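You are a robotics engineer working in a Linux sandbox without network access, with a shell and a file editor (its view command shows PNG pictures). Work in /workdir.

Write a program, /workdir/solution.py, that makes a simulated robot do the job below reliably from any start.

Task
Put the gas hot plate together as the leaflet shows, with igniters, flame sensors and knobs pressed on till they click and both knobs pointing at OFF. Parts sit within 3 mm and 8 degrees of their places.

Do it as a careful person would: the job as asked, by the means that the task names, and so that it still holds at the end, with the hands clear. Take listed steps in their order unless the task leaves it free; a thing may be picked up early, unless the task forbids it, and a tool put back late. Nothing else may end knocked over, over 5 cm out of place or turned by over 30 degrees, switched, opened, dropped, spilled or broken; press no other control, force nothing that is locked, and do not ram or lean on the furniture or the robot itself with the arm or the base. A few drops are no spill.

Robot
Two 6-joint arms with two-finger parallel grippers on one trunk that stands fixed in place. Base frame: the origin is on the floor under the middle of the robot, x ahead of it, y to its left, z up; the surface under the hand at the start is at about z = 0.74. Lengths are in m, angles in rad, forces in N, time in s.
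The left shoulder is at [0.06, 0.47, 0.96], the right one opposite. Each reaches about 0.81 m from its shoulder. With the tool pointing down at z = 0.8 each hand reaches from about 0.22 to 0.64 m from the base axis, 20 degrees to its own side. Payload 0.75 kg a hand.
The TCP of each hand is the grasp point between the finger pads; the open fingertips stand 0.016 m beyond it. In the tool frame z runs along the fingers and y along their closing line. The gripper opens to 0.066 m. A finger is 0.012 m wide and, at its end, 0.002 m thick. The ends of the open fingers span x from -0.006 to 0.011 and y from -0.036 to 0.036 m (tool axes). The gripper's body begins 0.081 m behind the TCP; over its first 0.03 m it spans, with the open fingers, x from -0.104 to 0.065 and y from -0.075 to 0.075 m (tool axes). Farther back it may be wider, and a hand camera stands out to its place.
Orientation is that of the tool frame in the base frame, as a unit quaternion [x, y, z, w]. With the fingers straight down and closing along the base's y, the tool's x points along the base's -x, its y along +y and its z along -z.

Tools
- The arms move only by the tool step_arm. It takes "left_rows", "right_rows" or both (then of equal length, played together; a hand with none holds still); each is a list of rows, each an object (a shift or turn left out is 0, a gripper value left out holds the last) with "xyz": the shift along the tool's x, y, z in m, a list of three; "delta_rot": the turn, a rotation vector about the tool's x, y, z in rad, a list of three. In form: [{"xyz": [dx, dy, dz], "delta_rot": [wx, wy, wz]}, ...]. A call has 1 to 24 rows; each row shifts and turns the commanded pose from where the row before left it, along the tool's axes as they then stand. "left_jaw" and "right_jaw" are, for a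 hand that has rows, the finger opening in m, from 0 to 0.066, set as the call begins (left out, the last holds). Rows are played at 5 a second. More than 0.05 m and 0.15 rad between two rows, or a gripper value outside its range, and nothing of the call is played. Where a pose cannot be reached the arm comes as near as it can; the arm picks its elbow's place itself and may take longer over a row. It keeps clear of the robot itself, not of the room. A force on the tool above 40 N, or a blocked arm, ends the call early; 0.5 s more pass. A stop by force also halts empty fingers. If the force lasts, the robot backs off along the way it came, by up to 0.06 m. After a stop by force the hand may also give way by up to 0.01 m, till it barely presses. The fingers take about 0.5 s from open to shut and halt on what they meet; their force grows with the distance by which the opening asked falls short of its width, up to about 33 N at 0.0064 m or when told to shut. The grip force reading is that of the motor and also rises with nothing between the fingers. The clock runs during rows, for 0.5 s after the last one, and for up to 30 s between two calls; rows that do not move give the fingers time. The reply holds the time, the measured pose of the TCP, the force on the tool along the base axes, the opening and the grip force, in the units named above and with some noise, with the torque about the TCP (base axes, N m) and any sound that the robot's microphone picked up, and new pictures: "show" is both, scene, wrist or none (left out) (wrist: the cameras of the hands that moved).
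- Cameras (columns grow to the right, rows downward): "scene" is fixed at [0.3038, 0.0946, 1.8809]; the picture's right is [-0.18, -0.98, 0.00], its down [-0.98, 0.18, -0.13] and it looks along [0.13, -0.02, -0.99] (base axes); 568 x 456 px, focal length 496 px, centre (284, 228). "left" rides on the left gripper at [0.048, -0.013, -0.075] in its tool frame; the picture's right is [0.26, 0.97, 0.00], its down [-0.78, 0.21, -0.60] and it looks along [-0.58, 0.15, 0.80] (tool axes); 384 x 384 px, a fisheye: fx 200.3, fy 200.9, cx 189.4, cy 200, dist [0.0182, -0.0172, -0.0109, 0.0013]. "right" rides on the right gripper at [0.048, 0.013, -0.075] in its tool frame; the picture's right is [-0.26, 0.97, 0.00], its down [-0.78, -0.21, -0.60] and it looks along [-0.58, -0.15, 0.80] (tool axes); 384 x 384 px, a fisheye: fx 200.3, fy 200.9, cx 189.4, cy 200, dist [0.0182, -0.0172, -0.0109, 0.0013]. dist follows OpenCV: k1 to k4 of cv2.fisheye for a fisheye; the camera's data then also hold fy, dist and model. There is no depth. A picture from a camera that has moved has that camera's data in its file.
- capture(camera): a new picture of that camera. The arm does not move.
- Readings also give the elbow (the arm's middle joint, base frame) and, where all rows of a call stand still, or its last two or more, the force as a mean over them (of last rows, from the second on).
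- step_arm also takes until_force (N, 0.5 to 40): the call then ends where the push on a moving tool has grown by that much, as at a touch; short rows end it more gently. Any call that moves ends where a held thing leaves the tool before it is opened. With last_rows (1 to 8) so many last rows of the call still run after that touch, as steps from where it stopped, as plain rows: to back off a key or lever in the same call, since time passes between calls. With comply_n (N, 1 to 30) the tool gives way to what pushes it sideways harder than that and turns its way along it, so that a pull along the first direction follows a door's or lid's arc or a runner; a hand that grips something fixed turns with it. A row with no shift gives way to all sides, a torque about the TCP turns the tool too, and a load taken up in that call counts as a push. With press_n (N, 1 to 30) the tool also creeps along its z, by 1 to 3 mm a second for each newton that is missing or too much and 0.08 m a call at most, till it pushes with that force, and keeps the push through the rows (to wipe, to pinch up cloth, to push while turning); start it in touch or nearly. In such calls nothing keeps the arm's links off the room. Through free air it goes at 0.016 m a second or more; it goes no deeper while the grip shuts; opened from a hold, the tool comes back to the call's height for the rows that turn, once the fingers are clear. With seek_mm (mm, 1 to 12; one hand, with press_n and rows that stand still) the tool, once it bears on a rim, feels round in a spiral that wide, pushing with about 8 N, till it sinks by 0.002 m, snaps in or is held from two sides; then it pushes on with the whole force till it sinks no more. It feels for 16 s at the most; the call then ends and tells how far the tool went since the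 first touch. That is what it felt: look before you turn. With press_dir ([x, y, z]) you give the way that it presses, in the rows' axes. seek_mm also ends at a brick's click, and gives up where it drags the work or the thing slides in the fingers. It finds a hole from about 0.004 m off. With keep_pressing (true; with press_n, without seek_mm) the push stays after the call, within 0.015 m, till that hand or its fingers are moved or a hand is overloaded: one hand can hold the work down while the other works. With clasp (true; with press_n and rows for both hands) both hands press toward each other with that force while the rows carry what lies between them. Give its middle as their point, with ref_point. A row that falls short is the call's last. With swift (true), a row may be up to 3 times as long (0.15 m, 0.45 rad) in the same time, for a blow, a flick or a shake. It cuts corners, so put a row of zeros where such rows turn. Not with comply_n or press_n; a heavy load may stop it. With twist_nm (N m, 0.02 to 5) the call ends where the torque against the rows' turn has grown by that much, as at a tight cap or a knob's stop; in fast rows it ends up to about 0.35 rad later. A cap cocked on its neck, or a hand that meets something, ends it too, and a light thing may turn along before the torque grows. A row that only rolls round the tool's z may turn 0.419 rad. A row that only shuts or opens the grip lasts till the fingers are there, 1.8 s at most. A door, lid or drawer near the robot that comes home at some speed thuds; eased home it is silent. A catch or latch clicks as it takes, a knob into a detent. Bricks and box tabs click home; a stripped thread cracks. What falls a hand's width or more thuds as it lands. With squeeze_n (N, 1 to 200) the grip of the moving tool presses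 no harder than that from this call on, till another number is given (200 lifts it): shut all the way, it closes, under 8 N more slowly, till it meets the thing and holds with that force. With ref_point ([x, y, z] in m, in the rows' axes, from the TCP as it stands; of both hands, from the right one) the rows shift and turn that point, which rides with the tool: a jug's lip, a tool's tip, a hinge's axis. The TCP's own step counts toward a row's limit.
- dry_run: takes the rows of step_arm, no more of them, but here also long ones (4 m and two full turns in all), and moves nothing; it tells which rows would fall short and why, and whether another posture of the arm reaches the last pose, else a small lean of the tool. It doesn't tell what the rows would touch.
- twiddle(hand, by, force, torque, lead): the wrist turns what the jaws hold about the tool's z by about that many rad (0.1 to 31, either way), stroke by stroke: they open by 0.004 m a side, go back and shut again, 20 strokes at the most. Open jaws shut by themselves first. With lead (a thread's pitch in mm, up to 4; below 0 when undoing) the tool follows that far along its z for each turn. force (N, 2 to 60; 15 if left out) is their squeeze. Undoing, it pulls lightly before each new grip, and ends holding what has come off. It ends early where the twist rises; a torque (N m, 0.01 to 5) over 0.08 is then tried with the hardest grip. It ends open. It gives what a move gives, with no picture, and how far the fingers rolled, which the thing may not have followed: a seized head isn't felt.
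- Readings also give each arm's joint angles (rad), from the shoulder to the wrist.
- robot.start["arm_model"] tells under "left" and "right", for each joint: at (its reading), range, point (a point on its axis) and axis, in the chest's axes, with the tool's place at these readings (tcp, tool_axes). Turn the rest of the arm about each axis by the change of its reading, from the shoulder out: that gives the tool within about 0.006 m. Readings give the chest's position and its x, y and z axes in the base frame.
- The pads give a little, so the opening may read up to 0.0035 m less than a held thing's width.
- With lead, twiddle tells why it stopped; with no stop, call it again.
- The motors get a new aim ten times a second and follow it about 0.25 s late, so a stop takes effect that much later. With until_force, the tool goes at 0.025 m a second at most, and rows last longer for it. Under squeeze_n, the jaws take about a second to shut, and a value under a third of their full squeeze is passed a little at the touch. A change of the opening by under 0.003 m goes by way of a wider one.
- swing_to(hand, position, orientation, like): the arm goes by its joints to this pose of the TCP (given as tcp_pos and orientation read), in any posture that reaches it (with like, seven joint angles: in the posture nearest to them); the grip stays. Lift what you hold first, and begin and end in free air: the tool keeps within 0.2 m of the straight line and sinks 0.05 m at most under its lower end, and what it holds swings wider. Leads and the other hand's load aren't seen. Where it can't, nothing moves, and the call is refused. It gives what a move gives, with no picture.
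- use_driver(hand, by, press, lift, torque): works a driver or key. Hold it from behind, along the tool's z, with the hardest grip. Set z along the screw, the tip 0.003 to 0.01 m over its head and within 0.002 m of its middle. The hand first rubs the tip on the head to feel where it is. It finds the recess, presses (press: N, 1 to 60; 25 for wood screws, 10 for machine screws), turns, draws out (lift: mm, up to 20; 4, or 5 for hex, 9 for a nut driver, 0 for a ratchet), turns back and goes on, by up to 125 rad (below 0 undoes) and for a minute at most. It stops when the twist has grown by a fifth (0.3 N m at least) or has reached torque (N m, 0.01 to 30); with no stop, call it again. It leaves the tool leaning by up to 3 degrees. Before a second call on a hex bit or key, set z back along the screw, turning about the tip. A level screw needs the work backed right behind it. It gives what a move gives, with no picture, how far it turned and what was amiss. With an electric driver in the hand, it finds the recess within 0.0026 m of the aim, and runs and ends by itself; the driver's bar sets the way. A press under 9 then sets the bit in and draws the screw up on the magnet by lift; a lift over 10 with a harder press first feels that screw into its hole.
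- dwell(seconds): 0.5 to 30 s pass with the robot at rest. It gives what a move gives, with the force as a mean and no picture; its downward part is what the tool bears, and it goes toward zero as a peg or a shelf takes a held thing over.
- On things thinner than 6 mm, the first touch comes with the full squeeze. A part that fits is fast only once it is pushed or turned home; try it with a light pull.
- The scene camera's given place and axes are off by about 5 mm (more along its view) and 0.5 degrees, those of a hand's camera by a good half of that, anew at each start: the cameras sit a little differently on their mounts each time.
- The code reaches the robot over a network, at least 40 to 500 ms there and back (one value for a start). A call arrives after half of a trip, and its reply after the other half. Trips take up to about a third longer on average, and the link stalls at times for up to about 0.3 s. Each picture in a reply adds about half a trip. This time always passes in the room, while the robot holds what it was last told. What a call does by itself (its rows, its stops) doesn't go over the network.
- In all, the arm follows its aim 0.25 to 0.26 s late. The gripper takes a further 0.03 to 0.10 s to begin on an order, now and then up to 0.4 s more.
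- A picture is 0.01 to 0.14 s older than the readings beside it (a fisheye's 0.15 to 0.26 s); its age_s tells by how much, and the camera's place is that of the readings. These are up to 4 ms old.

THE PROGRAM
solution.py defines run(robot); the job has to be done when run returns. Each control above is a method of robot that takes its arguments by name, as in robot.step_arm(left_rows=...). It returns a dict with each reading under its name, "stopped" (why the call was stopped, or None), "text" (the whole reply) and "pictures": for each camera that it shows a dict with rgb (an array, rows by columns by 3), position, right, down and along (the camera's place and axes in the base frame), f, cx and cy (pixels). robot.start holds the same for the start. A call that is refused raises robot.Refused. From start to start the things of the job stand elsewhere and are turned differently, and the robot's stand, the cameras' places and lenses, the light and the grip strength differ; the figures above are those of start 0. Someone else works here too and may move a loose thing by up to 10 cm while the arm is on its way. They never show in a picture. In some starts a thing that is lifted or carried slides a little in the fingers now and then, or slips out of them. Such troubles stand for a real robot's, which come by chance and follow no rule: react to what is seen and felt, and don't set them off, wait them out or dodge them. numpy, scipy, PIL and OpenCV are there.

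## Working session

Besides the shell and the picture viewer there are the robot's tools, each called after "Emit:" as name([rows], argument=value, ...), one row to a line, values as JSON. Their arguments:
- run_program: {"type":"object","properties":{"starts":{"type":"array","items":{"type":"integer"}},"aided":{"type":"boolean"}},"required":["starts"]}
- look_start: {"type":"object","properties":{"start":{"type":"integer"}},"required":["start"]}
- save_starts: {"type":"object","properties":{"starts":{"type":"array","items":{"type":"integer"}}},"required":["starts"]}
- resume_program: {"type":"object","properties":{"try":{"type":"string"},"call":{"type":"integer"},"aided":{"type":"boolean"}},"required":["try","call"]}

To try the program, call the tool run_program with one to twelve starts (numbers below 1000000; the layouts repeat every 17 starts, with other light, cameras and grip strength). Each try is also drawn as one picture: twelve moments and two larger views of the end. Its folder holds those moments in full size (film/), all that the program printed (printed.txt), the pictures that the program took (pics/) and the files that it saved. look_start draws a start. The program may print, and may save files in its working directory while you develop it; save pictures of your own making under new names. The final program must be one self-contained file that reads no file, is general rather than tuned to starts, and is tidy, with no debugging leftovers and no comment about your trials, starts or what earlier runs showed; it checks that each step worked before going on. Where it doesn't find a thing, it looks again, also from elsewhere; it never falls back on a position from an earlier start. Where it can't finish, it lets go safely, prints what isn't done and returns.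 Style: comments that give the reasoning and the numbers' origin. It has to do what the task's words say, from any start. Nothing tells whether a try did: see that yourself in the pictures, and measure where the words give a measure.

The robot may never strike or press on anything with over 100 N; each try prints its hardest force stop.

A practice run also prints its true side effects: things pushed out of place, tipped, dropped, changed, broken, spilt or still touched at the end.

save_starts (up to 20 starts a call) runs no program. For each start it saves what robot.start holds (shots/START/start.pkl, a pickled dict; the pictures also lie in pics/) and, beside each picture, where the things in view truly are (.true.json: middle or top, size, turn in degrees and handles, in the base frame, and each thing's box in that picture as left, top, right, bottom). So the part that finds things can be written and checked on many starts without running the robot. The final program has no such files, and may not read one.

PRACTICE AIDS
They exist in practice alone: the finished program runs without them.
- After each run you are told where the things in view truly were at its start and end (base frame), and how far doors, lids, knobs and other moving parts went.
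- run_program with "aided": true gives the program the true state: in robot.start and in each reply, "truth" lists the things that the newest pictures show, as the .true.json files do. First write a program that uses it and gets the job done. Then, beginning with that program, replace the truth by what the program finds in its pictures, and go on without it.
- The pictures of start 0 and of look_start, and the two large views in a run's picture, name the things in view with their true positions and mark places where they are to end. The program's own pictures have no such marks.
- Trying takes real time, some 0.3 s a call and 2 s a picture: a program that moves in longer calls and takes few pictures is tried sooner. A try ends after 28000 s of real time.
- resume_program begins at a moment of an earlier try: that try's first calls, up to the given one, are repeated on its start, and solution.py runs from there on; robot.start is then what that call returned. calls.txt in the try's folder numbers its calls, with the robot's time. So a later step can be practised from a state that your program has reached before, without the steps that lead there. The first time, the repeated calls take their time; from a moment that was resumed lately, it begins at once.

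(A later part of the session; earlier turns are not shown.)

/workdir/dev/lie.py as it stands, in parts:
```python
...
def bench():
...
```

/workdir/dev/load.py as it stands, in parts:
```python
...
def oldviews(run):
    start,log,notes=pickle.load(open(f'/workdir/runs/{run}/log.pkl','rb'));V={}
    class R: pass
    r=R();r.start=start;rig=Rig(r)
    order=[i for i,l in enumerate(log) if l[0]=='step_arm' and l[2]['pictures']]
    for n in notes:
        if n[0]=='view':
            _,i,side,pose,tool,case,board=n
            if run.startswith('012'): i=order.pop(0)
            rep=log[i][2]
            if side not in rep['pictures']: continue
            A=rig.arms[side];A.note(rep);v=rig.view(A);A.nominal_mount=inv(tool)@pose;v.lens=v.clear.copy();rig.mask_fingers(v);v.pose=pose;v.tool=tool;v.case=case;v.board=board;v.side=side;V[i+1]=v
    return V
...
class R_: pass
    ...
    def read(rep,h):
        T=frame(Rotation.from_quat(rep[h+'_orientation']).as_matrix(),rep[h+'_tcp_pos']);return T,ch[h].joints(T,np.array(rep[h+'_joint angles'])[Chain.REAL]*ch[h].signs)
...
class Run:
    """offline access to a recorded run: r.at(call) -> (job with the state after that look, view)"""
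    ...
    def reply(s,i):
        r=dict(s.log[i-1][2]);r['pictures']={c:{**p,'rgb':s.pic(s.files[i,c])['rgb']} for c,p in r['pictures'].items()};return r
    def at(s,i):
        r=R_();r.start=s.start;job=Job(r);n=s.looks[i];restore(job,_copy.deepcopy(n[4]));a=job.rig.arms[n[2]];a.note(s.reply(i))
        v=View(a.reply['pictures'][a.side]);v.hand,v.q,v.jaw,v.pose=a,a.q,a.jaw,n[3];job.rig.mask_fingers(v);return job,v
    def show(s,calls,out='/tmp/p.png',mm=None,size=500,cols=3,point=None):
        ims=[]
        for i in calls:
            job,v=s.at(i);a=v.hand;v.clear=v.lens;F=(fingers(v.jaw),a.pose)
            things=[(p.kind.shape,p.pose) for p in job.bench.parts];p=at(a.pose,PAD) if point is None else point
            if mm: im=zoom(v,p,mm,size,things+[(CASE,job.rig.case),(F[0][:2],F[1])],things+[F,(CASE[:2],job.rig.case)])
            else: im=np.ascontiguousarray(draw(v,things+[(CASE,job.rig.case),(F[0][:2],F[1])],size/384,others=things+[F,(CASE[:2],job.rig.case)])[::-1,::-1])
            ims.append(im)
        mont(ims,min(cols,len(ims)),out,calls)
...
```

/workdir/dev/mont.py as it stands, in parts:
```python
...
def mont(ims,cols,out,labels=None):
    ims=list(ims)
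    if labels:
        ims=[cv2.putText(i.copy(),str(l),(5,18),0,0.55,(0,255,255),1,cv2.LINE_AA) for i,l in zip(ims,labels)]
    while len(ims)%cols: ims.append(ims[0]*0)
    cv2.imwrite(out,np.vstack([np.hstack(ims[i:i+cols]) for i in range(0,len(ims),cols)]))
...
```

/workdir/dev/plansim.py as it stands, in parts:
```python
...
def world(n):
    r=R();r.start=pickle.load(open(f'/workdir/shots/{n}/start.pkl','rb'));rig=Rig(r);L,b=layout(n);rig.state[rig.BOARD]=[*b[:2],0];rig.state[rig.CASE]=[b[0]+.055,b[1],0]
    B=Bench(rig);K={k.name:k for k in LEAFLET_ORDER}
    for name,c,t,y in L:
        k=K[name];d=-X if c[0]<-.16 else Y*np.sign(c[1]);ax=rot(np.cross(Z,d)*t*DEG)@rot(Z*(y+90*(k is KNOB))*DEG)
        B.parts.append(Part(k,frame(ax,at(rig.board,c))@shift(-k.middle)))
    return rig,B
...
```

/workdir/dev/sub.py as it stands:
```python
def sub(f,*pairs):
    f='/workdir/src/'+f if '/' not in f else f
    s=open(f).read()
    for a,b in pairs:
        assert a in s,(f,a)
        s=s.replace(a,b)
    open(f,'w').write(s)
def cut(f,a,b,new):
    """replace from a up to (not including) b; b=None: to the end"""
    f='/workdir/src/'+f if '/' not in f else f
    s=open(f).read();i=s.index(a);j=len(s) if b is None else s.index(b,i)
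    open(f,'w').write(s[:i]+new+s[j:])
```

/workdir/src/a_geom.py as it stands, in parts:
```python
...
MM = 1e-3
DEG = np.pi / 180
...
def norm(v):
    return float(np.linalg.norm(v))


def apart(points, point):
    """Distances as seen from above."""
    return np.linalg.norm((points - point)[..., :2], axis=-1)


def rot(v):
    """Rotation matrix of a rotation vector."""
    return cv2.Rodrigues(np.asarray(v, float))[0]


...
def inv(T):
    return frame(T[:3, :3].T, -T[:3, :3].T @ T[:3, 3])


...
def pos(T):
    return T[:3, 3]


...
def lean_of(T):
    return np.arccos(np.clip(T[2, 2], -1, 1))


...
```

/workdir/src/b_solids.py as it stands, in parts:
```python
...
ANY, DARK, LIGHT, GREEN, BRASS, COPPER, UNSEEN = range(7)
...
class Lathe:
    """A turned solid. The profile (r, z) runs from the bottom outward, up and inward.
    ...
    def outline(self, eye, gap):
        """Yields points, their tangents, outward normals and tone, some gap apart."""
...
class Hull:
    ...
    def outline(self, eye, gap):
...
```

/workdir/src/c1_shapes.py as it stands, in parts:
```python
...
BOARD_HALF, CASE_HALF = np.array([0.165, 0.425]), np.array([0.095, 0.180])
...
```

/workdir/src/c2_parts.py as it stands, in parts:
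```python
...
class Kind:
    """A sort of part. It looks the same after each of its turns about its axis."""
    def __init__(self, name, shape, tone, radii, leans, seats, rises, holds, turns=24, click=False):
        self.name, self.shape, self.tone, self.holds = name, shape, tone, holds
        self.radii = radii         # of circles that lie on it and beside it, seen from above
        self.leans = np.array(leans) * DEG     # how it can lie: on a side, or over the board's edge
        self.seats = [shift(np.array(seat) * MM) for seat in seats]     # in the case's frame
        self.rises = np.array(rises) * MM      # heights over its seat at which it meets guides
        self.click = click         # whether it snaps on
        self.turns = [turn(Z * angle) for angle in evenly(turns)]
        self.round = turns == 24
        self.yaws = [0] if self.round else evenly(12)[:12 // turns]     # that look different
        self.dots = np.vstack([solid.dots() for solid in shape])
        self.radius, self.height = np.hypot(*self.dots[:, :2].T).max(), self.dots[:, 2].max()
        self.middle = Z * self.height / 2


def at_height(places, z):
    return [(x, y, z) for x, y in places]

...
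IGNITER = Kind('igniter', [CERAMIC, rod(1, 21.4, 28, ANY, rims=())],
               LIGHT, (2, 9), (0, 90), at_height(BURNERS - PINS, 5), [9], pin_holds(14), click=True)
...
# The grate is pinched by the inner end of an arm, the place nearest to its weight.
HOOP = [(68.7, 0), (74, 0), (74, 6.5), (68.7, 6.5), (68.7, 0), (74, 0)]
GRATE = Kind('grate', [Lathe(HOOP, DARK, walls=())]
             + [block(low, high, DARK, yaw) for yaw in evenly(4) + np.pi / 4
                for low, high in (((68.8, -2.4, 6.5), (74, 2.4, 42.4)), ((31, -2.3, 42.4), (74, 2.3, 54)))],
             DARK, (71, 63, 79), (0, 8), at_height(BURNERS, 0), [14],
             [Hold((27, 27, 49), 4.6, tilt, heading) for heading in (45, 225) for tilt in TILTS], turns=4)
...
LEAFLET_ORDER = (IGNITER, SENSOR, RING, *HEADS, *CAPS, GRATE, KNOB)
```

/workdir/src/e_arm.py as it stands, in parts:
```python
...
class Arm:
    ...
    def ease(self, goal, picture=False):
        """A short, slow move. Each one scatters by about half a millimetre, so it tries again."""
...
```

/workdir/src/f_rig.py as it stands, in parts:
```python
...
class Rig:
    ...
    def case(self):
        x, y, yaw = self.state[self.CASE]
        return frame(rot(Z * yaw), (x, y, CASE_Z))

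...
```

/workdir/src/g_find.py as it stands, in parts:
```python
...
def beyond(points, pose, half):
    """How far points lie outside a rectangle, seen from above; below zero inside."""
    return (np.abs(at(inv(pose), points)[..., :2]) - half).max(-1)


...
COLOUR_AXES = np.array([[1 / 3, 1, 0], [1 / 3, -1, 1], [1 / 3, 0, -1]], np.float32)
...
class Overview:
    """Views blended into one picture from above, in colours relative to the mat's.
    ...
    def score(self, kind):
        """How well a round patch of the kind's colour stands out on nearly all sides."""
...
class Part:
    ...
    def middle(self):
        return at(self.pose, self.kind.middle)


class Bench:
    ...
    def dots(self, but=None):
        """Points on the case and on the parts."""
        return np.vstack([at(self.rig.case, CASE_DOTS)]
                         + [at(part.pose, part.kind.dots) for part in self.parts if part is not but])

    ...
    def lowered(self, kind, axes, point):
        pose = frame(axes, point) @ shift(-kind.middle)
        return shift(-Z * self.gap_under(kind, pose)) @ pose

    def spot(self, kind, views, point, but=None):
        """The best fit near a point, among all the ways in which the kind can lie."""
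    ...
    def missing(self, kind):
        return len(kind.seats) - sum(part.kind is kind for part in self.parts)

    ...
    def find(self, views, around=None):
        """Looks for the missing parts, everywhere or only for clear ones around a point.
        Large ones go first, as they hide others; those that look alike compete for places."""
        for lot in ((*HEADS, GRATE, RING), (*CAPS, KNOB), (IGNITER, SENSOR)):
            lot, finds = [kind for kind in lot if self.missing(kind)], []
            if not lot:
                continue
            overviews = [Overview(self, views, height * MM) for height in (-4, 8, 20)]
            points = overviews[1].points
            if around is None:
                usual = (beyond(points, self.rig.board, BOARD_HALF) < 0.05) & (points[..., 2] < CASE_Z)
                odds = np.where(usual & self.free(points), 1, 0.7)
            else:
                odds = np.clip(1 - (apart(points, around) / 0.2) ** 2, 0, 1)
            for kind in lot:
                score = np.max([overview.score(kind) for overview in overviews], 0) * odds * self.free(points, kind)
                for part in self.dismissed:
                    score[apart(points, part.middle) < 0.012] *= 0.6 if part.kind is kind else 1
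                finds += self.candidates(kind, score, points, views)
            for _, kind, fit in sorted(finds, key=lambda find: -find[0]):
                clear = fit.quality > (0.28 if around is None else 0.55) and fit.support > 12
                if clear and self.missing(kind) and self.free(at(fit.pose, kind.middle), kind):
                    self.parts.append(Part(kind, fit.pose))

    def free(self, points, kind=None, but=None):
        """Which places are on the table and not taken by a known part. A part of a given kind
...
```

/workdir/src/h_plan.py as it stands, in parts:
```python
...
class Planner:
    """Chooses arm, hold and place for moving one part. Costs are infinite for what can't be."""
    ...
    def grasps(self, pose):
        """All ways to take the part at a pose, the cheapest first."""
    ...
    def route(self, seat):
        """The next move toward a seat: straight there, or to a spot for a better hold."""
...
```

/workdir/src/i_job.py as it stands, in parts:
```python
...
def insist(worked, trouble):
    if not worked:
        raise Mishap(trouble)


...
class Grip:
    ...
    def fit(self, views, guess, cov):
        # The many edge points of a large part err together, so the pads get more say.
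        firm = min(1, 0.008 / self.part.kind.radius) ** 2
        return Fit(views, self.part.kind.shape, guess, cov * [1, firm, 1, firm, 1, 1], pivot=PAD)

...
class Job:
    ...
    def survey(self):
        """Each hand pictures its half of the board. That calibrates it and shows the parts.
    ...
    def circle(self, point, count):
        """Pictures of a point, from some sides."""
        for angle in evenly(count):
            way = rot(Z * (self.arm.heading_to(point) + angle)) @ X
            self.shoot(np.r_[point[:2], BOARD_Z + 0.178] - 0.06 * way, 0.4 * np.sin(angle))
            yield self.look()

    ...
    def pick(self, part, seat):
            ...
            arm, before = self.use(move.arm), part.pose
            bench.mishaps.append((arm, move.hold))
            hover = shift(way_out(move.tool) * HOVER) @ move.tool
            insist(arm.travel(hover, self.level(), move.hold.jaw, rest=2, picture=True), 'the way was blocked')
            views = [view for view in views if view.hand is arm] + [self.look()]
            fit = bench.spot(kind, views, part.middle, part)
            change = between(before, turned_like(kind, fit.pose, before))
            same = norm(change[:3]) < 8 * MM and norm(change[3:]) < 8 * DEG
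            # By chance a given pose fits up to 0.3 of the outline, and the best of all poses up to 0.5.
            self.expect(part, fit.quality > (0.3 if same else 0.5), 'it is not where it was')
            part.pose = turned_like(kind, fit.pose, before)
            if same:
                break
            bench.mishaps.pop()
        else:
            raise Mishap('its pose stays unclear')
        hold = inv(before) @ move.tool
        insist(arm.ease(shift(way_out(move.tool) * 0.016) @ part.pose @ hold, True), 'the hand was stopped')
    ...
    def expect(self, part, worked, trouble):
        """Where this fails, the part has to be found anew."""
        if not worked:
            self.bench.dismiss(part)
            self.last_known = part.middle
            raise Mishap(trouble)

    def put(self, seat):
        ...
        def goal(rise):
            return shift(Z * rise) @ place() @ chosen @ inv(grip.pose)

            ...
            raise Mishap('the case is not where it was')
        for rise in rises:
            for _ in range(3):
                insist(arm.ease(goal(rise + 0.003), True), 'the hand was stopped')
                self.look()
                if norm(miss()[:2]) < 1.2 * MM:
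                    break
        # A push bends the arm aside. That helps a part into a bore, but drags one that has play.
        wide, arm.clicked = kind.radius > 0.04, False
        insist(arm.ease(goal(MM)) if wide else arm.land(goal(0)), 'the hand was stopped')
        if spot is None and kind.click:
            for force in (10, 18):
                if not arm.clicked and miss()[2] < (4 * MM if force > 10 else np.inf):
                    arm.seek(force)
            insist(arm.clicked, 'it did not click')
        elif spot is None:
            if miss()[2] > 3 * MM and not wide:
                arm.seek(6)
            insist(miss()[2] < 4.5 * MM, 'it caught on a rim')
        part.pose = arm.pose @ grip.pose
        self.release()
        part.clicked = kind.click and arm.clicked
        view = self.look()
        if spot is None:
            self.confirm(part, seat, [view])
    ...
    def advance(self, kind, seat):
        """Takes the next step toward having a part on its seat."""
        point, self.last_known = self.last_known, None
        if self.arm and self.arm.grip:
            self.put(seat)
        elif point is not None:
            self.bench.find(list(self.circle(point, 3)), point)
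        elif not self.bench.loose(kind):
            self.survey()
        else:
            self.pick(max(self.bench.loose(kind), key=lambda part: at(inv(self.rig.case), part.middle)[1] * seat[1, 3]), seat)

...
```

```bash
cd /workdir && python3 - <<'E'
import glob,re,collections,numpy as np
Q=collections.defaultdict(list)
for f in glob.glob('runs/02[1-4]*/trace.txt'):
    L=open(f).read().split('\n')
    for l,n in zip(L,L[1:]):
        m=re.match(r'\d+ +spot (.*?) q([\d.]+)',l)
        if m: Q[m[1],'MISHAP' in n].append(float(m[2]))
for k in sorted(Q): print(k,len(Q[k]),np.sort(Q[k])[:8] if not k[1] else np.sort(Q[k]),np.median(Q[k]))
E
cat dev/findbench.py; grep -h -B1 -A9 "not where it was\|has moved" runs/02[0-2]*/trace.txt | grep -E "spot|found|CIRCLE" | cut -c1-150 | head -70
```

```text
('drip ring', False) 71 [0.46 0.48 0.51 0.53 0.55 0.57 0.57 0.57] 0.68
('drip ring', True) 3 [0.01 0.13 0.22] 0.13
('flame sensor', False) 49 [0.55 0.59 0.61 0.62 0.64 0.64 0.65 0.65] 0.74
('grate', False) 40 [0.52 0.53 0.54 0.54 0.55 0.56 0.57 0.57] 0.615
('grate', True) 1 [0.17] 0.17
('igniter', False) 57 [0.37 0.48 0.51 0.52 0.55 0.58 0.59 0.59] 0.71
('igniter', True) 4 [0.29 0.42 0.43 0.44] 0.425
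('knob', False) 74 [0.51 0.55 0.56 0.56 0.56 0.6  0.61 0.61] 0.69
('knob', True) 5 [0.   0.4  0.41 0.46 0.48] 0.41
('large cap', False) 26 [0.52 0.59 0.63 0.65 0.7  0.72 0.72 0.73] 0.79
('large head', False) 26 [0.58 0.63 0.63 0.64 0.64 0.65 0.65 0.67] 0.695
('small cap', False) 34 [0.41 0.55 0.56 0.57 0.58 0.61 0.61 0.62] 0.795
('small cap', True) 1 [0.44] 0.44
('small head', False) 27 [0.57 0.6  0.62 0.63 0.65 0.65 0.66 0.68] 0.7
('small head', True) 4 [0.24 0.27 0.3  0.49] 0.28500000000000003
exec(open('/workdir/dev/load.py').read())
import sys,time
def get(run):
    if run.startswith('012'):
        rig,views,_=survey_views(run);return Bench(rig),views,int(run.split('start')[1])
    job,views,n=new_survey(run);return job.bench,views,n
def truth(run):
    return layout(int(run.split('start')[1]))[0]
def check(run,verbose=()):
    bench,views,n=get(run);L=truth(run);spot=bench.spot;rows=[]
    def spy(kind,views,point,but=None):
        f=spot(kind,views,point,but);m=at(inv(bench.rig.board),at(f.pose,kind.middle))
        d=min([norm((m-c)[:2]) for name,c,*_ in L if name==kind.name],default=9)
        if kind.name in verbose: print('   ',kind.name,np.rint(at(inv(bench.rig.board),point)*1e3),np.rint(m*1e3),'d%.0f q%.2f m%.0f s%.0f lean%.0f'%(d*1e3,f.quality,f.merit,f.support,lean_of(f.pose)/DEG),'score %.2f'%getattr(bench,'dbg',lambda p:0)(point))
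        return f
    bench.spot=spy;t=time.process_time();bench.find(views);bad=[]
    for name,c,tilt,yaw in L:
        ps=[p for p in bench.parts if p.kind.name==name]
        p=min(ps,key=lambda p:norm(at(inv(bench.rig.board),p.middle)-c)) if ps else None
        d=norm((at(inv(bench.rig.board),p.middle)-c)[:2]) if p else 9
        if d>0.006 or abs(lean_of(p.pose)/DEG-tilt)>15: bad.append(f'{name}{np.rint(c*1e3)}t{tilt:.0f}:d{d*1e3:.0f}'+(f' lean{lean_of(p.pose)/DEG:.0f}' if p else ''))
    print(run,len(bench.parts),len(L),'%.0fs'%(time.process_time()-t),*bad,flush=True)
if __name__=='__main__':
    for run in sys.argv[2:]: check(run,sys.argv[1].split(','))
import resource;print("rss",resource.getrusage(0).ru_maxrss//1000)
914   spot knob q0.40 m-37 lean 1 [ 0.1 -0.3 -2.3  4.  -2.5 -0.4]
915 CIRCLE [0.3 0.5 0.8] 3
918 found knob[ -91 -421   12]0 knob[-146  416   11]0
941   spot knob q0.41 m-20 lean 0 [  0.1  -0.    0.2  -2.4   1.5 179.3]
942 CIRCLE [0.3 0.5 0.8] 3
945 found knob[ -91 -421   12]0 knob[-144  415   11]0
122   spot drip ring q0.22 m-173 lean 1 [39.9 -0.4 -1.6 -0.4 -1.3  0. ]
123 CIRCLE [0.4 0.2 0.8] 3
126 found l head[-111 -160   12]0 p ring[ -90 -282   11]5 e head[-174   96    8]43 grate[  80 -286   28]0 grate[104 365  28]0 ll cap[-178 -160    1]32
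43   spot igniter q0.42 m-4 lean 0 [-3.6 -0.8 -1.4 -0.6  0.4  0. ]
44 CIRCLE [0.4 0.1 0.8] 3
47 found l head[-111 -160   11]0 e head[-143  144   13]6 p ring[ -89 -281   10]2 p ring[-89 282   8]1 grate[  80 -286   27]1 grate[ 96 320  28]0 ll ca
85   spot igniter q0.43 m-6 lean 90 [ 16.5 -16.5   0.6   0.1  -0.6 -95.7]
86 CIRCLE [ 0.4 -0.1  0.8] 3
90 found l head[-110 -161   11]0 e head[-143  144   11]0 p ring[-91 280  12]2 p ring[ -89 -281   11]2 grate[ 96 320  27]0 grate[  80 -286   28]1 ll ca
127   spot igniter q0.29 m-9 lean 0 [ 16.9   5.4  -3.3  -8.1 -89.6  -0.2]
128 CIRCLE [0.6 0.2 0.8] 3
131 found l head[-110 -161   10]0 p ring[ -89 -281   10]1 p ring[-90 281   8]1 e head[-143  143   11]0 grate[  80 -286   27]1 grate[ 96 320  28]0 ll c
210 CIRCLE [0.4 0.1 0.8] 3
213 found grate[ 133 -312   28]0 grate[155 349  28]0 knob[-176  380    8]34 knob[ -80 -439    8]25 ll cap[-93  11   7]0
274   spot knob q0.00 m-49 lean 33 [-1.8 -5.8  9.2 -7.8 36.2 91.3]
275 CIRCLE [0.4 0.4 0.8] 3
278 found knob[ -45 -421   12]0 knob[-130  381   12]0
63   spot igniter q0.44 m-6 lean 90 [  4.4  -4.2   5.2 -38.5 -81.4   0. ]
64 CIRCLE [0.3 0.  0.8] 3
68 found l head[-111 -160   11]0 p ring[-90 282   9]1 p ring[ -88 -282    7]1 e head[-142  143   12]0 grate[ 96 320  28]0 grate[  80 -287   27]1 ll ca
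151   spot drip ring q0.01 m-202 lean 0 [14.5  1.  -4.6 -1.4 -1.  -0. ]
152 CIRCLE [ 0.4 -0.3  0.8] 3
155 found e head[-157  155   15]3 l head[ -82 -147   10]0 grate[ 110 -342   27]0 grate[137 338  28]0 knob[-101  395   13]0 ge cap[-161 -156    9]0 kno
279   spot small cap q0.44 m-1 lean 0 [  5.5   7.2  -6.1  24.2 -16.3  -0. ]
280 CIRCLE [ 0.5 -0.   0.8] 3
283 found grate[ 100 -293   28]0 grate[104 278  28]1 knob[-147  415   12]0 knob[ -94 -421   13]0
```

```bash
cd /workdir && cat dev/plansim.py; python3 - <<'E'
exec(open('/workdir/dev/sub.py').read())
sub('c2_parts.py',
 ("""HOOP = [(68.7, 0), (74, 0), (74, 6.5), (68.7, 6.5), (68.7, 0), (74, 0)]
GRATE = Kind('grate', [Lathe(HOOP, DARK, walls=())]""","""HOOP = [(66.4, 0), (74, 0), (74, 6.8), (66, 6.8), (66.4, 0), (74, 0)]
GRATE = Kind('grate', [Lathe(HOOP, ANY, walls=())]"""),
 ("(((68.8, -2.4, 6.5), (74, 2.4, 42.4))","(((68.8, -2.4, 6.8), (74, 2.4, 42.4))"),
 ("DARK, (71, 63, 79)","DARK, (70, 61, 79)"),
 ("""        self.middle = Z * self.height / 2
""","""        self.middle = Z * self.height / 2
        self.wide = self.radius > 0.04
        # The share of its outline that the best of all poses can find where there is no such part.
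        self.chance = 0.3 if self.wide else 0.5
"""))
sub('g_find.py',("fit.quality > (0.28 if around is None else 0.55)","fit.quality > (0.28 if around is None else kind.chance + 0.05)"))
sub('i_job.py',("""            # By chance a given pose fits up to 0.3 of the outline, and the best of all poses up to 0.5.
            self.expect(part, fit.quality > (0.3 if same else 0.5), 'it is not where it was')""",
"""            # By chance a given pose fits up to 0.3 of the outline.
            self.expect(part, fit.quality > (0.3 if same else kind.chance), 'it is not where it was')"""),
("""        wide, arm.clicked = kind.radius > 0.04, False
        insist(arm.ease(goal(MM)) if wide else""","""        arm.clicked = False
        insist(arm.ease(goal(MM)) if kind.wide else"""),("and not wide:","and not kind.wide:"),
("""            self.bench.find(list(self.circle(point, 3)), point)
""","""            self.bench.find(list(self.circle(point, 3)), point)
            if self.bench.missing(kind):
                self.survey()
"""))
E
ls runs | sed 's/.*start//' | awk '{print $1%17}' | tr '\n' ' '; ls -d runs/02[1-4]*
```

```text
exec(open('/workdir/dev/load.py').read())
class R: pass
def tilt_of(hold): return np.arctan2(hold.pose[:2,2]@unit(hold.pose[:2,1]@[[0,-1],[1,0]]),-hold.pose[2,2])/DEG
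def world(n):
    r=R();r.start=pickle.load(open(f'/workdir/shots/{n}/start.pkl','rb'));rig=Rig(r);L,b=layout(n);rig.state[rig.BOARD]=[*b[:2],0];rig.state[rig.CASE]=[b[0]+.055,b[1],0]
    B=Bench(rig);K={k.name:k for k in LEAFLET_ORDER}
    for name,c,t,y in L:
        k=K[name];d=-X if c[0]<-.16 else Y*np.sign(c[1]);ax=rot(np.cross(Z,d)*t*DEG)@rot(Z*(y+90*(k is KNOB))*DEG)
        B.parts.append(Part(k,frame(ax,at(rig.board,c))@shift(-k.middle)))
    return rig,B
def sim(n):
    rig,B=world(n);out=[];t0=time.time()
    for k in LEAFLET_ORDER:
        for seat in k.seats:
            c=[p for p in B.parts if p.kind is k and p.seat is None]
            if not c: continue
            p=max(c,key=lambda p:p.middle[1]*np.sign(seat[1,3]));s=k.name.replace('large ','L').replace('small ','s').replace('flame ','').replace('drip ','')[:5];big=0
            for _ in range(3):
                m=Planner(B,p).route(seat);big=max(big,m.cost)
                if m.arm is None: s+=' FAIL';break
                s+=f' {m.arm.side[0]}{tilt_of(m.hold):.0f}:{m.cost:.1f}'
                if m.spot is None: break
                s+=str(np.rint(at(inv(rig.board),pos(m.spot))*1e3).astype(int));p.pose=m.spot
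            p.pose=rig.case@seat;p.seat=seat;out+=[s]*int(big>3)
    print(n,round(time.time()-t0),' | '.join(out),flush=True)
if __name__=='__main__':
    for n in map(int,sys.argv[1:]): sim(n)
9 0 4 1 2 4 4 4 11 2 5 4 4 4 0 1 10 13 16 3 6 7 8 2 2 2 2 5 5 2 0 1 3 5 7 9 4 11 12 14 15 10 11 12 13 14 15 16 4 6 7 8 0 3 5 7 8 10 11 12 2 12 0 4 5 6 9 13 runs/021_start10
runs/021_start11
runs/021_start12
runs/021_start13
runs/021_start14
runs/021_start15
runs/021_start16
runs/021_start4
runs/021_start6
runs/021_start7
runs/021_start8
runs/022_start34
runs/022_start37
runs/022_start39
runs/022_start41
runs/022_start42
runs/022_start44
runs/022_start45
runs/022_start46
runs/023_start53
runs/023_start63
runs/024_start51
runs/024_start55
runs/024_start56
runs/024_start57
runs/024_start60
runs/024_start64
```

```bash
cd /workdir && export OMP_NUM_THREADS=1 OPENBLAS_NUM_THREADS=1; cat > /tmp/t.py <<'E'
import glob,re,numpy as np
for f in sorted(glob.glob('/workdir/runs/0[12][0-9]*/trace.txt')):
    L=open(f).read().split('\n');last=None;drop=False
    for l in L:
        if 'DROP' in l or 'left the' in l or 'cut short' in l: drop=True
        if 'mount' in l: drop=False
        if re.match(r'\d+ found',l):
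            cur=[(m[0].strip(),np.array(m[1].split(),float),int(m[2])) for m in re.findall(r'([a-z ]+)\[([-\d ]+)\](\d+)',l.split('found')[1])]
            if last and not drop:
                for n,p,t in cur:
                    c=[(np.linalg.norm(p-q),q,u) for k,q,u in last if k==n]
                    if c:
                        d,q,u=min(c,key=lambda x:x[0])
                        if 12<d<130: print(f.split('/')[-2],l.split()[0],n,q,u,'->',p,t,round(d))
            last=cur
E
python3 /tmp/t.py
```

```text
019_start0 388 knob [212. 128.   0.] 0 -> [130. 105.  78.] 35 115
019_start0 396 knob [247. 158.  -1.] 0 -> [204. 205.   0.] 0 64
019_start0 400 knob [204. 205.   0.] 0 -> [234. 180.   0.] 0 39
019_start0 423 knob [ 223. -112.   10.] 33 -> [ 125. -111.   72.] 0 116
019_start0 431 knob [ 127. -106.   73.] 0 -> [ 85. -79.  74.] 0 50
019_start1 152 p ring [-90. 280.   9.] 1 -> [-23. 292.   8.] 1 68
019_start3 302 knob [115.  64.  74.] 0 -> [133.  86.  81.] 41 29
019_start3 310 knob [207. 182.   8.] 26 -> [198. 160.   0.] 0 25
019_start3 314 knob [198. 160.   0.] 0 -> [218. 192.  -1.] 0 38
019_start3 318 knob [218. 192.  -1.] 0 -> [213. 178.   1.] 0 15
019_start3 322 knob [213. 178.   1.] 0 -> [216. 139.   0.] 0 39
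019_start3 326 knob [216. 139.   0.] 0 -> [212. 205.  -1.] 0 66
019_start3 330 knob [212. 205.  -1.] 0 -> [225. 182.  -1.] 0 26
019_start3 334 knob [225. 182.  -1.] 0 -> [219. 198.  -2.] 0 17
019_start5 160 p ring [-136. -221.   10.] 1 -> [ -73. -255.   10.] 3 72
019_start7 20 gniter [200.  85.  -7.] 89 -> [288. 106.  -7.] 91 90
019_start7 48 gniter [282.  98.  -3.] 83 -> [287. 108.  -8.] 92 12
019_start7 56 gniter [287. 113.  -7.] 88 -> [297. 137.   3.] 0 28
019_start7 60 gniter [297. 137.   3.] 0 -> [320. 216.  -6.] 88 83
019_start9 43 gniter [-89.   1.  14.] 0 -> [-25. -96.  61.] 86 125
019_start9 47 gniter [-25. -96.  61.] 86 -> [-89.   2.  14.] 0 126
021_start16 126 p ring [-90. 281.   8.] 1 -> [-31. 288.   8.] 1 59
021_start8 65 gniter [ 60. -90.  68.] 90 -> [  52. -124.   67.] 90 35
021_start8 98 gniter [  98. -106.   67.] 90 -> [ 71. -63.  67.] 90 51
021_start8 102 gniter [ 71. -63.  67.] 90 -> [  99. -100.   67.] 90 46
021_start8 131 gniter [131. 172.  65.] 90 -> [65. 98. 66.] 90 99
021_start8 135 gniter [65. 98. 66.] 90 -> [98. 84. 67.] 90 36
021_start8 139 gniter [98. 84. 67.] 90 -> [100. 100.  66.] 90 16
022_start34 213 ll cap [-123.   61.    7.] 0 -> [-93.  11.   7.] 0 58
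022_start41 278 knob [-68. 381.  12.] 0 -> [-130.  381.   12.] 0 62
022_start45 155 p ring [ -90. -280.   12.] 3 -> [ -36. -325.   11.] 1 70
024_start51 171 p ring [-132. -283.    8.] 1 -> [ -74. -296.    7.] 1 59
024_start51 599 knob [ 56. -40.  75.] 0 -> [113. -52.  85.] 37 59
```

```bash
cd /workdir && export OMP_NUM_THREADS=1 OPENBLAS_NUM_THREADS=1; cat > dev/movesim.py <<'E'
"""random co-worker moves: where does the planner find no route?"""
import sys,time
exec(open('/workdir/dev/plansim.py').read().split("def sim")[0])
def through(B,p,seat):
    old=p.pose;big=0
    for _ in range(3):
        m=Planner(B,p).route(seat);big=max(big,m.cost)
        if m.arm is None or m.spot is None: break
        p.pose=m.spot
    p.pose=old;return big
def cases(n,N):
    rig,B=world(n);rng=np.random.default_rng(n)
    for k in LEAFLET_ORDER:
        for seat in k.seats:
            c=[p for p in B.parts if p.kind is k and p.seat is None]
            if not c: continue
            p=max(c,key=lambda p:p.middle[1]*np.sign(seat[1,3]));old=p.pose;tree=KDTree(B.dots(p)[:,:2]);got=0
            for _ in range(200):
                a=rng.uniform(0,7);pt=at(old,k.middle)+rng.uniform(.04,.1)*np.array([np.cos(a),np.sin(a),0])
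                ax=rot(Z*rng.uniform(0,7))@(old[:3,:3] if lean_of(old)>1.2 else np.eye(3))
                if beyond(pt,rig.board,BOARD_HALF)>-k.radius*.5 or beyond(pt,rig.case,CASE_HALF)<k.radius or tree.query(pt[:2])[0]<k.radius+.003: continue
                p.pose=B.lowered(k,ax,pt);yield rig,B,p,seat;got+=1
                if got>=N: break
            p.pose=rig.case@seat;p.seat=seat
if __name__=='__main__':
  for n in map(int,sys.argv[2:]):
    t=time.time();tot=0;bad=[]
    for rig,B,p,seat in cases(n,int(sys.argv[1])):
        c=through(B,p,seat);tot+=1
        if c>20:
            near=min([q for q in B.parts if q is not p],key=lambda q:apart(q.middle,p.middle)-q.kind.radius)
            bad.append(f"{p.kind.name}{np.rint(at(inv(rig.board),p.middle)*1e3).astype(int)[:2]} l{lean_of(p.pose)/DEG:.0f} c{c:.0f} g{len(Planner(B,p).grasps(p.pose))} case{beyond(p.middle,rig.case,CASE_HALF)*1e3-p.kind.radius*1e3:.0f} {near.kind.name}{(apart(near.middle,p.middle)-near.kind.radius-p.kind.radius)*1e3:.0f}")
    print(n,np.round(pos(rig.board)[:2],2),tot,'%.0fs'%(time.time()-t),len(bad),' | '.join(bad),flush=True)
E
timeout 560 python3 dev/movesim.py 3 0 1 2 3 4 5 6 7 8 9 10 11 12 13 14 15 16
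```

```text
0 [0.5  0.01] 42 29s 0 
1 [ 0.5  -0.04] 42 25s 0 
2 [ 0.45 -0.04] 42 26s 0 
3 [0.45 0.01] 42 23s 0 
4 [0.45 0.01] 39 47s 0 
5 [0.5  0.06] 39 23s 0 
6 [0.5  0.06] 42 25s 0 
7 [0.45 0.01] 42 30s 0 
8 [0.45 0.06] 42 28s 0 
9 [ 0.5  -0.04] 33 21s 0 
10 [0.5  0.01] 42 23s 0 
11 [ 0.45 -0.04] 42 24s 0 
12 [0.45 0.06] 42 24s 0 
13 [0.55 0.01] 42 26s 0 
14 [0.45 0.01] 42 24s 0 
15 [0.45 0.01] 42 29s 1 flame sensor[ 53 328] l0 cinf g0 case143 grate-32
16 [ 0.5  -0.04] 42 24s 0 
```

```bash
cd /workdir && export OMP_NUM_THREADS=1 OPENBLAS_NUM_THREADS=1; grep -nE "mount|MISHAP|route|spot|found|DROP|CIRCLE|SURVEY" runs/024_start55/trace.txt | cut -c1-100 | head -30; grep DROP runs/024_start55/trace.txt; grep "found" runs/024_start55/trace.txt | sed 's/.*gniter/gniter/' | cut -c1-60
```

```text
1:2 === mount igniter 95 cpu 1 clock 
2:2 SURVEY
29:16 found e head[-111  160   13]0 l head[ -40 -378   11]0 p ring[ -39 -270    8]1 p ring[-90 281  
30:16 route igniter left tilt 10 0.1  q [-0.9  0.6  1.6  0.1  0.7 -0.5]
34:18   spot igniter q0.76 m9 lean 0 [ 0.2 -0.8  0.1 -0.3  0.3  0. ]
47:32 === mount igniter -95 cpu 51 clock 115.7
48:32 route igniter right tilt 20 0.3  q [ 1.1  0.9  1.2 -0.4  0.9  1.3]
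52:35   spot igniter q0.85 m13 lean 0 [-0.6 -0.3  0.2 -0.   0.3  0. ]
57:46   DROP igniter 6 11 [-58.8 -52.8  48.5]
59:46   MISHAP the way was cut short
60:47 CIRCLE [ 0.5 -0.1  0.9] 3
67:52 found e head[-110  159   13]0 l head[ -39 -378   11]0 p ring[ -38 -270    8]1 p ring[-90 280  
68:52 SURVEY
96:67 found l head[ -40 -378   12]0 e head[-111  160   11]1 p ring[-90 280  11]1 p ring[ -39 -269   
97:67 route igniter None None inf  
98:67   MISHAP no hold reaches it
99:68 CIRCLE [0.7 0.2 0.7] 3
106:71 found l head[ -40 -377   12]0 e head[-111  160   11]1 p ring[-90 280  11]1 p ring[ -39 -269  
107:71 route igniter None None inf  
108:71   MISHAP no hold reaches it
109:72 CIRCLE [0.7 0.2 0.7] 3
116:75 found l head[ -40 -378   12]0 e head[-111  160   11]1 p ring[-90 280  11]1 p ring[ -39 -269  
117:75 route igniter None None inf  
118:75   MISHAP no hold reaches it
119:76 CIRCLE [0.7 0.2 0.7] 3
126:79 found l head[ -40 -378   12]0 e head[-111  160   11]1 p ring[-90 280  11]1 p ring[ -39 -269  
127:79 route igniter None None inf  
128:79   MISHAP no hold reaches it
129:80 CIRCLE [0.7 0.2 0.7] 3
136:83 found l head[ -40 -378   12]0 e head[-111  160   11]1 p ring[-90 280  11]1 p ring[ -39 -269  
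46   DROP igniter 6 11 [-58.8 -52.8  48.5]
gniter[-95  82  14]0 sensor[ 20 205  14]0 sensor[  47 -414  
52 found e head[-110  159   13]0 l head[ -39 -378   11]0 p r
gniter[291 178  -7]90
gniter[288 175  -6]90
gniter[287 176  -6]90
gniter[287 175  -6]90
gniter[286 175  -6]90
gniter[286 174  -6]90
gniter[287 174  -6]90
gniter[287 175  -6]90
gniter[287 175  -6]90
gniter[286 175  -6]90
gniter[286 175  -6]90
```

```bash
cd /workdir && export OMP_NUM_THREADS=1 OPENBLAS_NUM_THREADS=1; cat > /tmp/t.py <<'E'
exec(open('/workdir/dev/load.py').read())
r=Run('024_start55')
L=[c for c in sorted(r.looks) if 47<c<68];print(L)
i=[i+1 for i,l in enumerate(r.log) if l[0]=='capture'];print(i)
sc=r.reply(i[1])['pictures']['scene']['rgb'][:,:,::-1]
ims=[cv2.resize(sc[60:400,100:440],(560,560),interpolation=cv2.INTER_CUBIC)]+[cv2.resize(r.at(c)[1].rgb[::-1,::-1,::-1],(560,560),interpolation=cv2.INTER_CUBIC) for c in L[:3]]
mont(ims,2,'/tmp/p.png',['scene']+L[:3])
E
python3 /tmp/t.py; sed -n 56,60p runs/024_start55/trace.txt
```

```text
[50, 51, 52, 55, 56, 57, 58, 59, 60, 62, 63, 64, 65, 66, 67]
[3, 54]
43   look@43 - - grip [ 0.1 -0.2  0.1  0.1  1.3 -0.1] n1 q0.86 w8.4
46   DROP igniter 6 11 [-58.8 -52.8  48.5]
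46   travel right False [ 0.5  1.8 14.6]
46   MISHAP the way was cut short
47 CIRCLE [ 0.5 -0.1  0.9] 3
```

View /tmp/p.png

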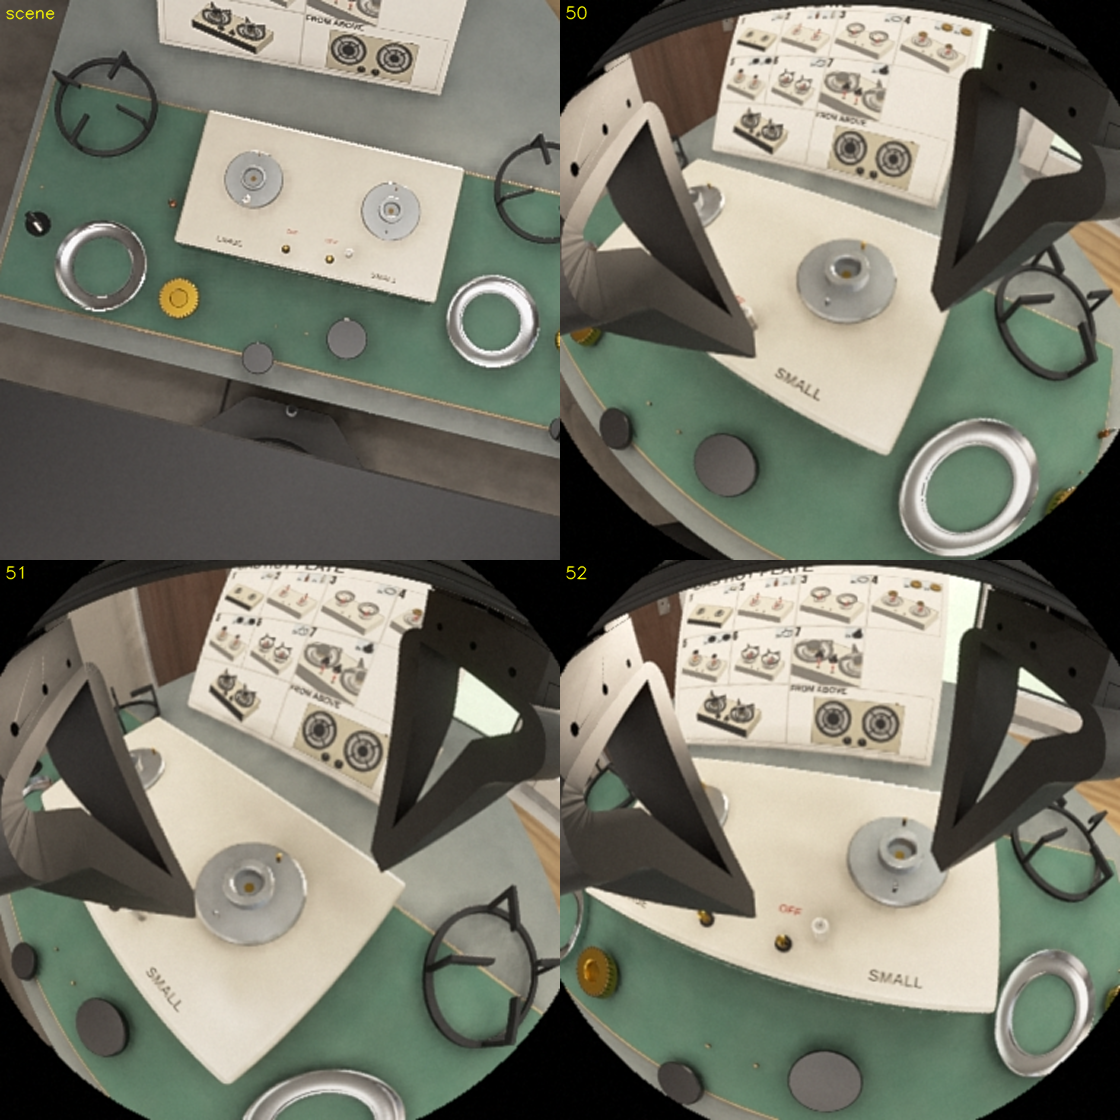

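```bash
cd /workdir && export OMP_NUM_THREADS=1 OPENBLAS_NUM_THREADS=1; cat > /tmp/t.py <<'E'
exec(open('/workdir/dev/load.py').read())
r=Run('024_start55')
for calls in ((50,51,52),(55,56,57,58,59,60,62,63,64,65,66,67)):
    job,_=r.at(calls[-1]);views=[r.at(c)[1] for c in calls];b=job.bench
    if len(calls)>3: b.parts=[p for p in r.at(69)[0].bench.parts] if 69 in r.looks else b.parts
    true=at(job.rig.case,np.array([-60,-50,14])*MM)
    ovs=[Overview(b,views,h*MM) for h in (-4,8,20)];P=ovs[1].points
    sc=np.max([o.score(IGNITER) for o in ovs],0)*b.free(P,IGNITER)
    pk=(sc==ndimage.maximum_filter(sc,11))&(sc>0.02);o=np.argsort(-sc[pk])[:12]
    print([(np.rint(at(inv(job.rig.case),P[pk][i])[:2]*1e3).astype(int).tolist(),round(float(sc[pk][i]),2)) for i in o]);print('true',sc[apart(P,true)<.01].max())
    f=b.spot(IGNITER,views,true);print(f.quality,f.support,at(inv(job.rig.case),pos(f.pose))*1e3,lean_of(f.pose)/DEG)
    i=np.unravel_index(apart(P,true).argmin(),sc.shape);print((ovs[1].image[i]@COLOUR_AXES).round(2),(ovs[1].image[i[0]+8,i[1]]@COLOUR_AXES).round(2))
    if len(calls)==3: ims=[np.clip(ov.image*80+100,0,255).astype(np.uint8)[::-1,::-1,::-1][40:200,160:400] for ov in ovs[:2]]
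ims+=[np.clip(ov.image*80+100,0,255).astype(np.uint8)[::-1,::-1,::-1][40:200,160:400] for ov in ovs[:2]]
mont([cv2.resize(i,None,fx=2.4,fy=2.4) for i in ims],2,'/tmp/p.png',range(4))
E
python3 /tmp/t.py
```

```text
[([-91, -171], 0.42), ([225, 178], 0.4), ([264, 342], 0.34), ([263, 148], 0.34), ([-91, -103], 0.32), ([261, -130], 0.32), ([261, -82], 0.31), ([-61, -175], 0.31), ([239, 266], 0.3), ([228, -60], 0.3), ([224, 8], 0.3), ([263, 306], 0.3)]
true 0.16485456
0.5512005 16.536015 [-58.42 -54.72  -0.04] 0.04577865228438376
[ 0.62  0.27 -0.1 ] [ 0.51  0.29 -0.05]
[([-87, -178], 0.47), ([-89, 176], 0.4), ([61, -178], 0.37), ([-29, 98], 0.36), ([89, -178], 0.36), ([39, -176], 0.36), ([261, 244], 0.35), ([-91, -104], 0.34), ([205, 194], 0.34), ([225, 176], 0.34), ([245, 206], 0.33), ([227, 204], 0.33)]
true 0.18471168
0.5202824 48.386265 [-59.65 -52.83   0.63] 0.22105139519844963
[ 0.62  0.27 -0.09] [ 0.62  0.28 -0.07]
```

View /tmp/p.png

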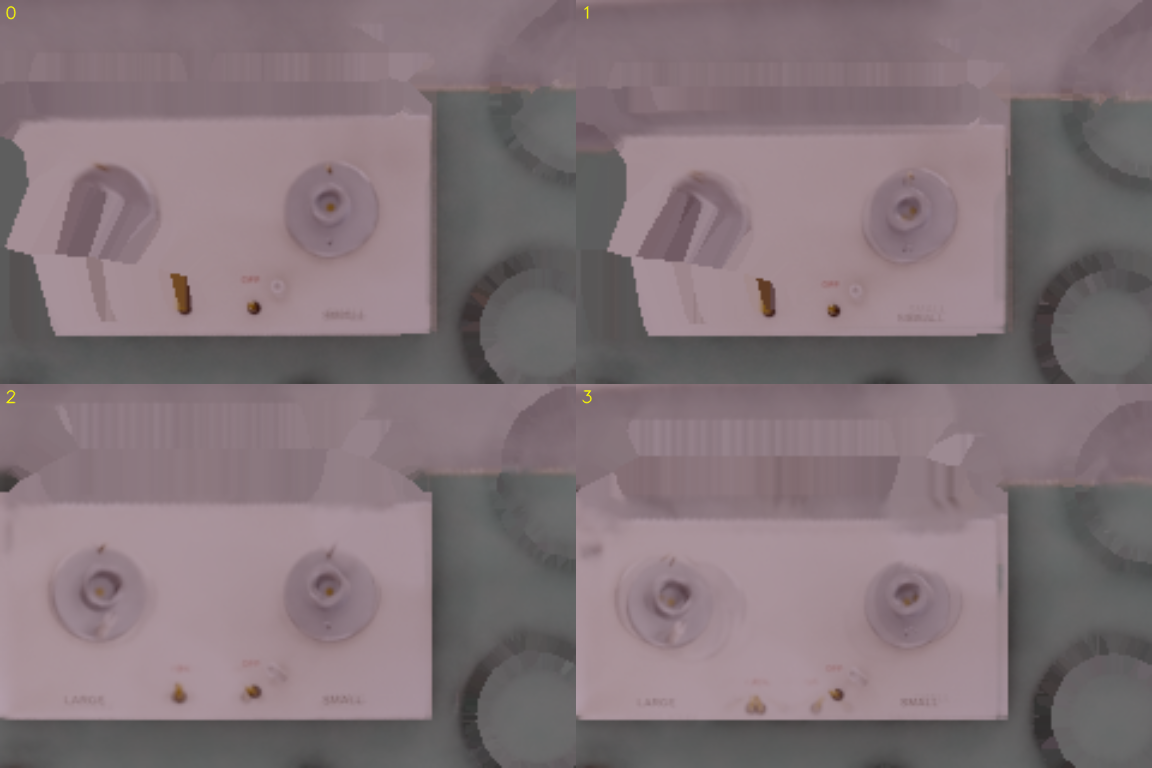

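```bash
cd /workdir; grep -E "mount|MISHAP|route|spot|found|DROP|CIRCLE|SURVEY|judge|!" runs/024_start51/trace.txt | sed -n '/mount small cap/,/mount grate 95/p' | sed 's/found.*\(ll cap\[[^]]*\][0-9]*\).*/found \1/' | cut -c1-130; echo; grep -E "mount|MISHAP|route|spot|found|DROP|CIRCLE|SURVEY|judge|!" runs/024_start51/trace.txt | sed -n '/mount knob/,$p' | cut -c1-130 | head -60
```

```text
274 === mount small cap -95 cpu 100 clock 659.0
274 route small cap right tilt 25 0.1  q [ 1.   0.9  1.1 -0.   0.7 -0. ]
277   spot small cap q0.72 m34 lean 0 [-0.1 -0.1 -0.3  0.  -0.6  0. ]
286   DROP small cap 7 13 [-76.8  -8.6  49.8]
286   MISHAP the way was cut short
287 CIRCLE [ 0.5 -0.1  0.9] 3
292 found ll cap[ 65 -97  84]33
292 route small cap right tilt 25 1.0  q [ 0.6  0.9  0.9  0.1  1.  -2. ]
294   spot small cap q0.86 m26 lean 2 [-2.9  4.4 -2.9 -4.  34.1 -0.7]
294 route small cap right tilt 25 0.2  q [ 0.6  0.9  0.9  0.   1.  -0.2]
295   spot small cap q0.55 m6 lean 15 [ 0.4 -0.5 -0.3 15.6 -7.2 -0.1]
295 route small cap right tilt 25 0.2  q [ 0.6  0.8  1.3  0.5  0.6 -0.7]
296   spot small cap q0.61 m26 lean 11 [ 0.2 -0.6 -0.5 -4.   2.   0.1]
312   judge small cap 1 0 0.41 0.44 [-4.7 -5.4 -0.1 -0.1  0.   0. ]
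312 CIRCLE [ 0.6 -0.1  0.8] 2
314   judge small cap 1 0 0.37 0.68 [ 1.9  3.2  0.1  0.1 -0.   0. ]
314   MISHAP it does not sit right
315 route small cap right tilt 25 0.1  q [ 0.6  0.9  0.9  0.   0.9 -0.2]
316   spot small cap q0.57 m-2 lean 29 [  5.2   3.  -16.9  24.6 -15.6  -0. ]
316 route small cap right tilt 20 2.8  q [ 0.6  0.7  1.4  1.   0.3 -1.1]
317   spot small cap q0.64 m8 lean 4 [ -3.2  -3.9   5.1 -28.7  16.6  -0.8]
317 route small cap right tilt 30 0.3  q [ 0.7  0.9  1.  -0.   0.9 -0.2]
318   spot small cap q0.62 m17 lean 3 [-1.6 -1.1  2.   1.5  0.  -0. ]
331   judge small cap 1 1 0.32 0.48 [ 2.1 -0.5 -0.  -0.   0.   0. ]
331 === mount grate 95 cpu 128 clock 800.1

387 === mount knob 30 cpu 147 clock 924.4
387 route knob left tilt -30 5.2  q [-0.3  0.2  2.5 -0.2  0.3 -0.2]
389   spot knob q0.67 m17 lean 34 [-0.3  0.1 -0.2  0.9  1.2 -0.9]
399   ! heard: thud
400   DROP knob 4 49 [-211.8  376.9   80.2]
400   MISHAP the way was cut short
401 CIRCLE [0.3 0.4 0.9] 3
406 found knob[ -82 -439    9]22
406 route knob right tilt 10 8.0 [-105.  -65.    0.] q [-0.2  0.5  2.1  0.8  0.8 -2.6]
409   spot knob q0.46 m-11 lean 23 [-0.7  1.   0.8  1.3 11.7 -3.3]
409   MISHAP it is not where it was
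410 CIRCLE [ 0.4 -0.4  0.8] 3
414 found knob[ -83 -439    7]26
414 route knob right tilt 0 8.1 [-105.  -65.    0.] q [-0.1  0.5  2.1  0.7  0.8 -2.5]
416   spot knob q0.61 m9 lean 27 [ 0.2  0.6  1.  -0.2  7.3  4.1]
416 route knob right tilt 45 5.9  q [-0.2  0.5  2.5  2.   0.8 -2.3]
418   spot knob q0.65 m36 lean 27 [ 0.3  0.7 -1.2  1.  -6.6 -3.7]
430   MISHAP the case is not where it was
440   ! the right tool went since the first touch: [-0.0005, -0.0001, -0.0008] heard: snap stopped in row 2 (right hand): it sank 
442   judge knob 1 1 0.74 0.59 [ 0.9  0.2 -0.4 -0.3  0.2 -1.9]
442 === mount knob -30 cpu 169 clock 1071.5
442 SURVEY
459 found knob[-120  343   13]0
459 route knob left tilt -30 3.7  q [-0.   0.4  2.2 -0.8  0.7 -0.8]
461   spot knob q0.48 m-5 lean 29 [  2.    4.2   8.2  -8.3 -38.9 152.5]
461   MISHAP it is not where it was
462 CIRCLE [0.4 0.4 0.8] 3
466 found 
466 SURVEY
481 found knob[ 214 -127    9]41
481 route knob None None inf  
481   MISHAP no hold reaches it
482 CIRCLE [ 0.7 -0.1  0.8] 3
485 found 
485 SURVEY
500 found knob[214 122   0]0
500 route knob None None inf  
500   MISHAP no hold reaches it
501 CIRCLE [0.7 0.1 0.8] 3
504 found 
504 SURVEY
519 found knob[230   2   0]0
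519 route knob None None inf  
519   MISHAP no hold reaches it
520 CIRCLE [0.7 0.  0.8] 3
523 found 
523 SURVEY
538 found knob[ 28 -53  75]0
538 route knob None None inf  
538   MISHAP no hold reaches it
539 CIRCLE [ 0.5 -0.   0.8] 3
542 found 
542 SURVEY
557 found knob[229 119   7]31
557 route knob None None inf  
557   MISHAP no hold reaches it
558 CIRCLE [0.7 0.1 0.8] 3
561 found 
561 SURVEY
576 found knob[ 109 -133  103]4
```

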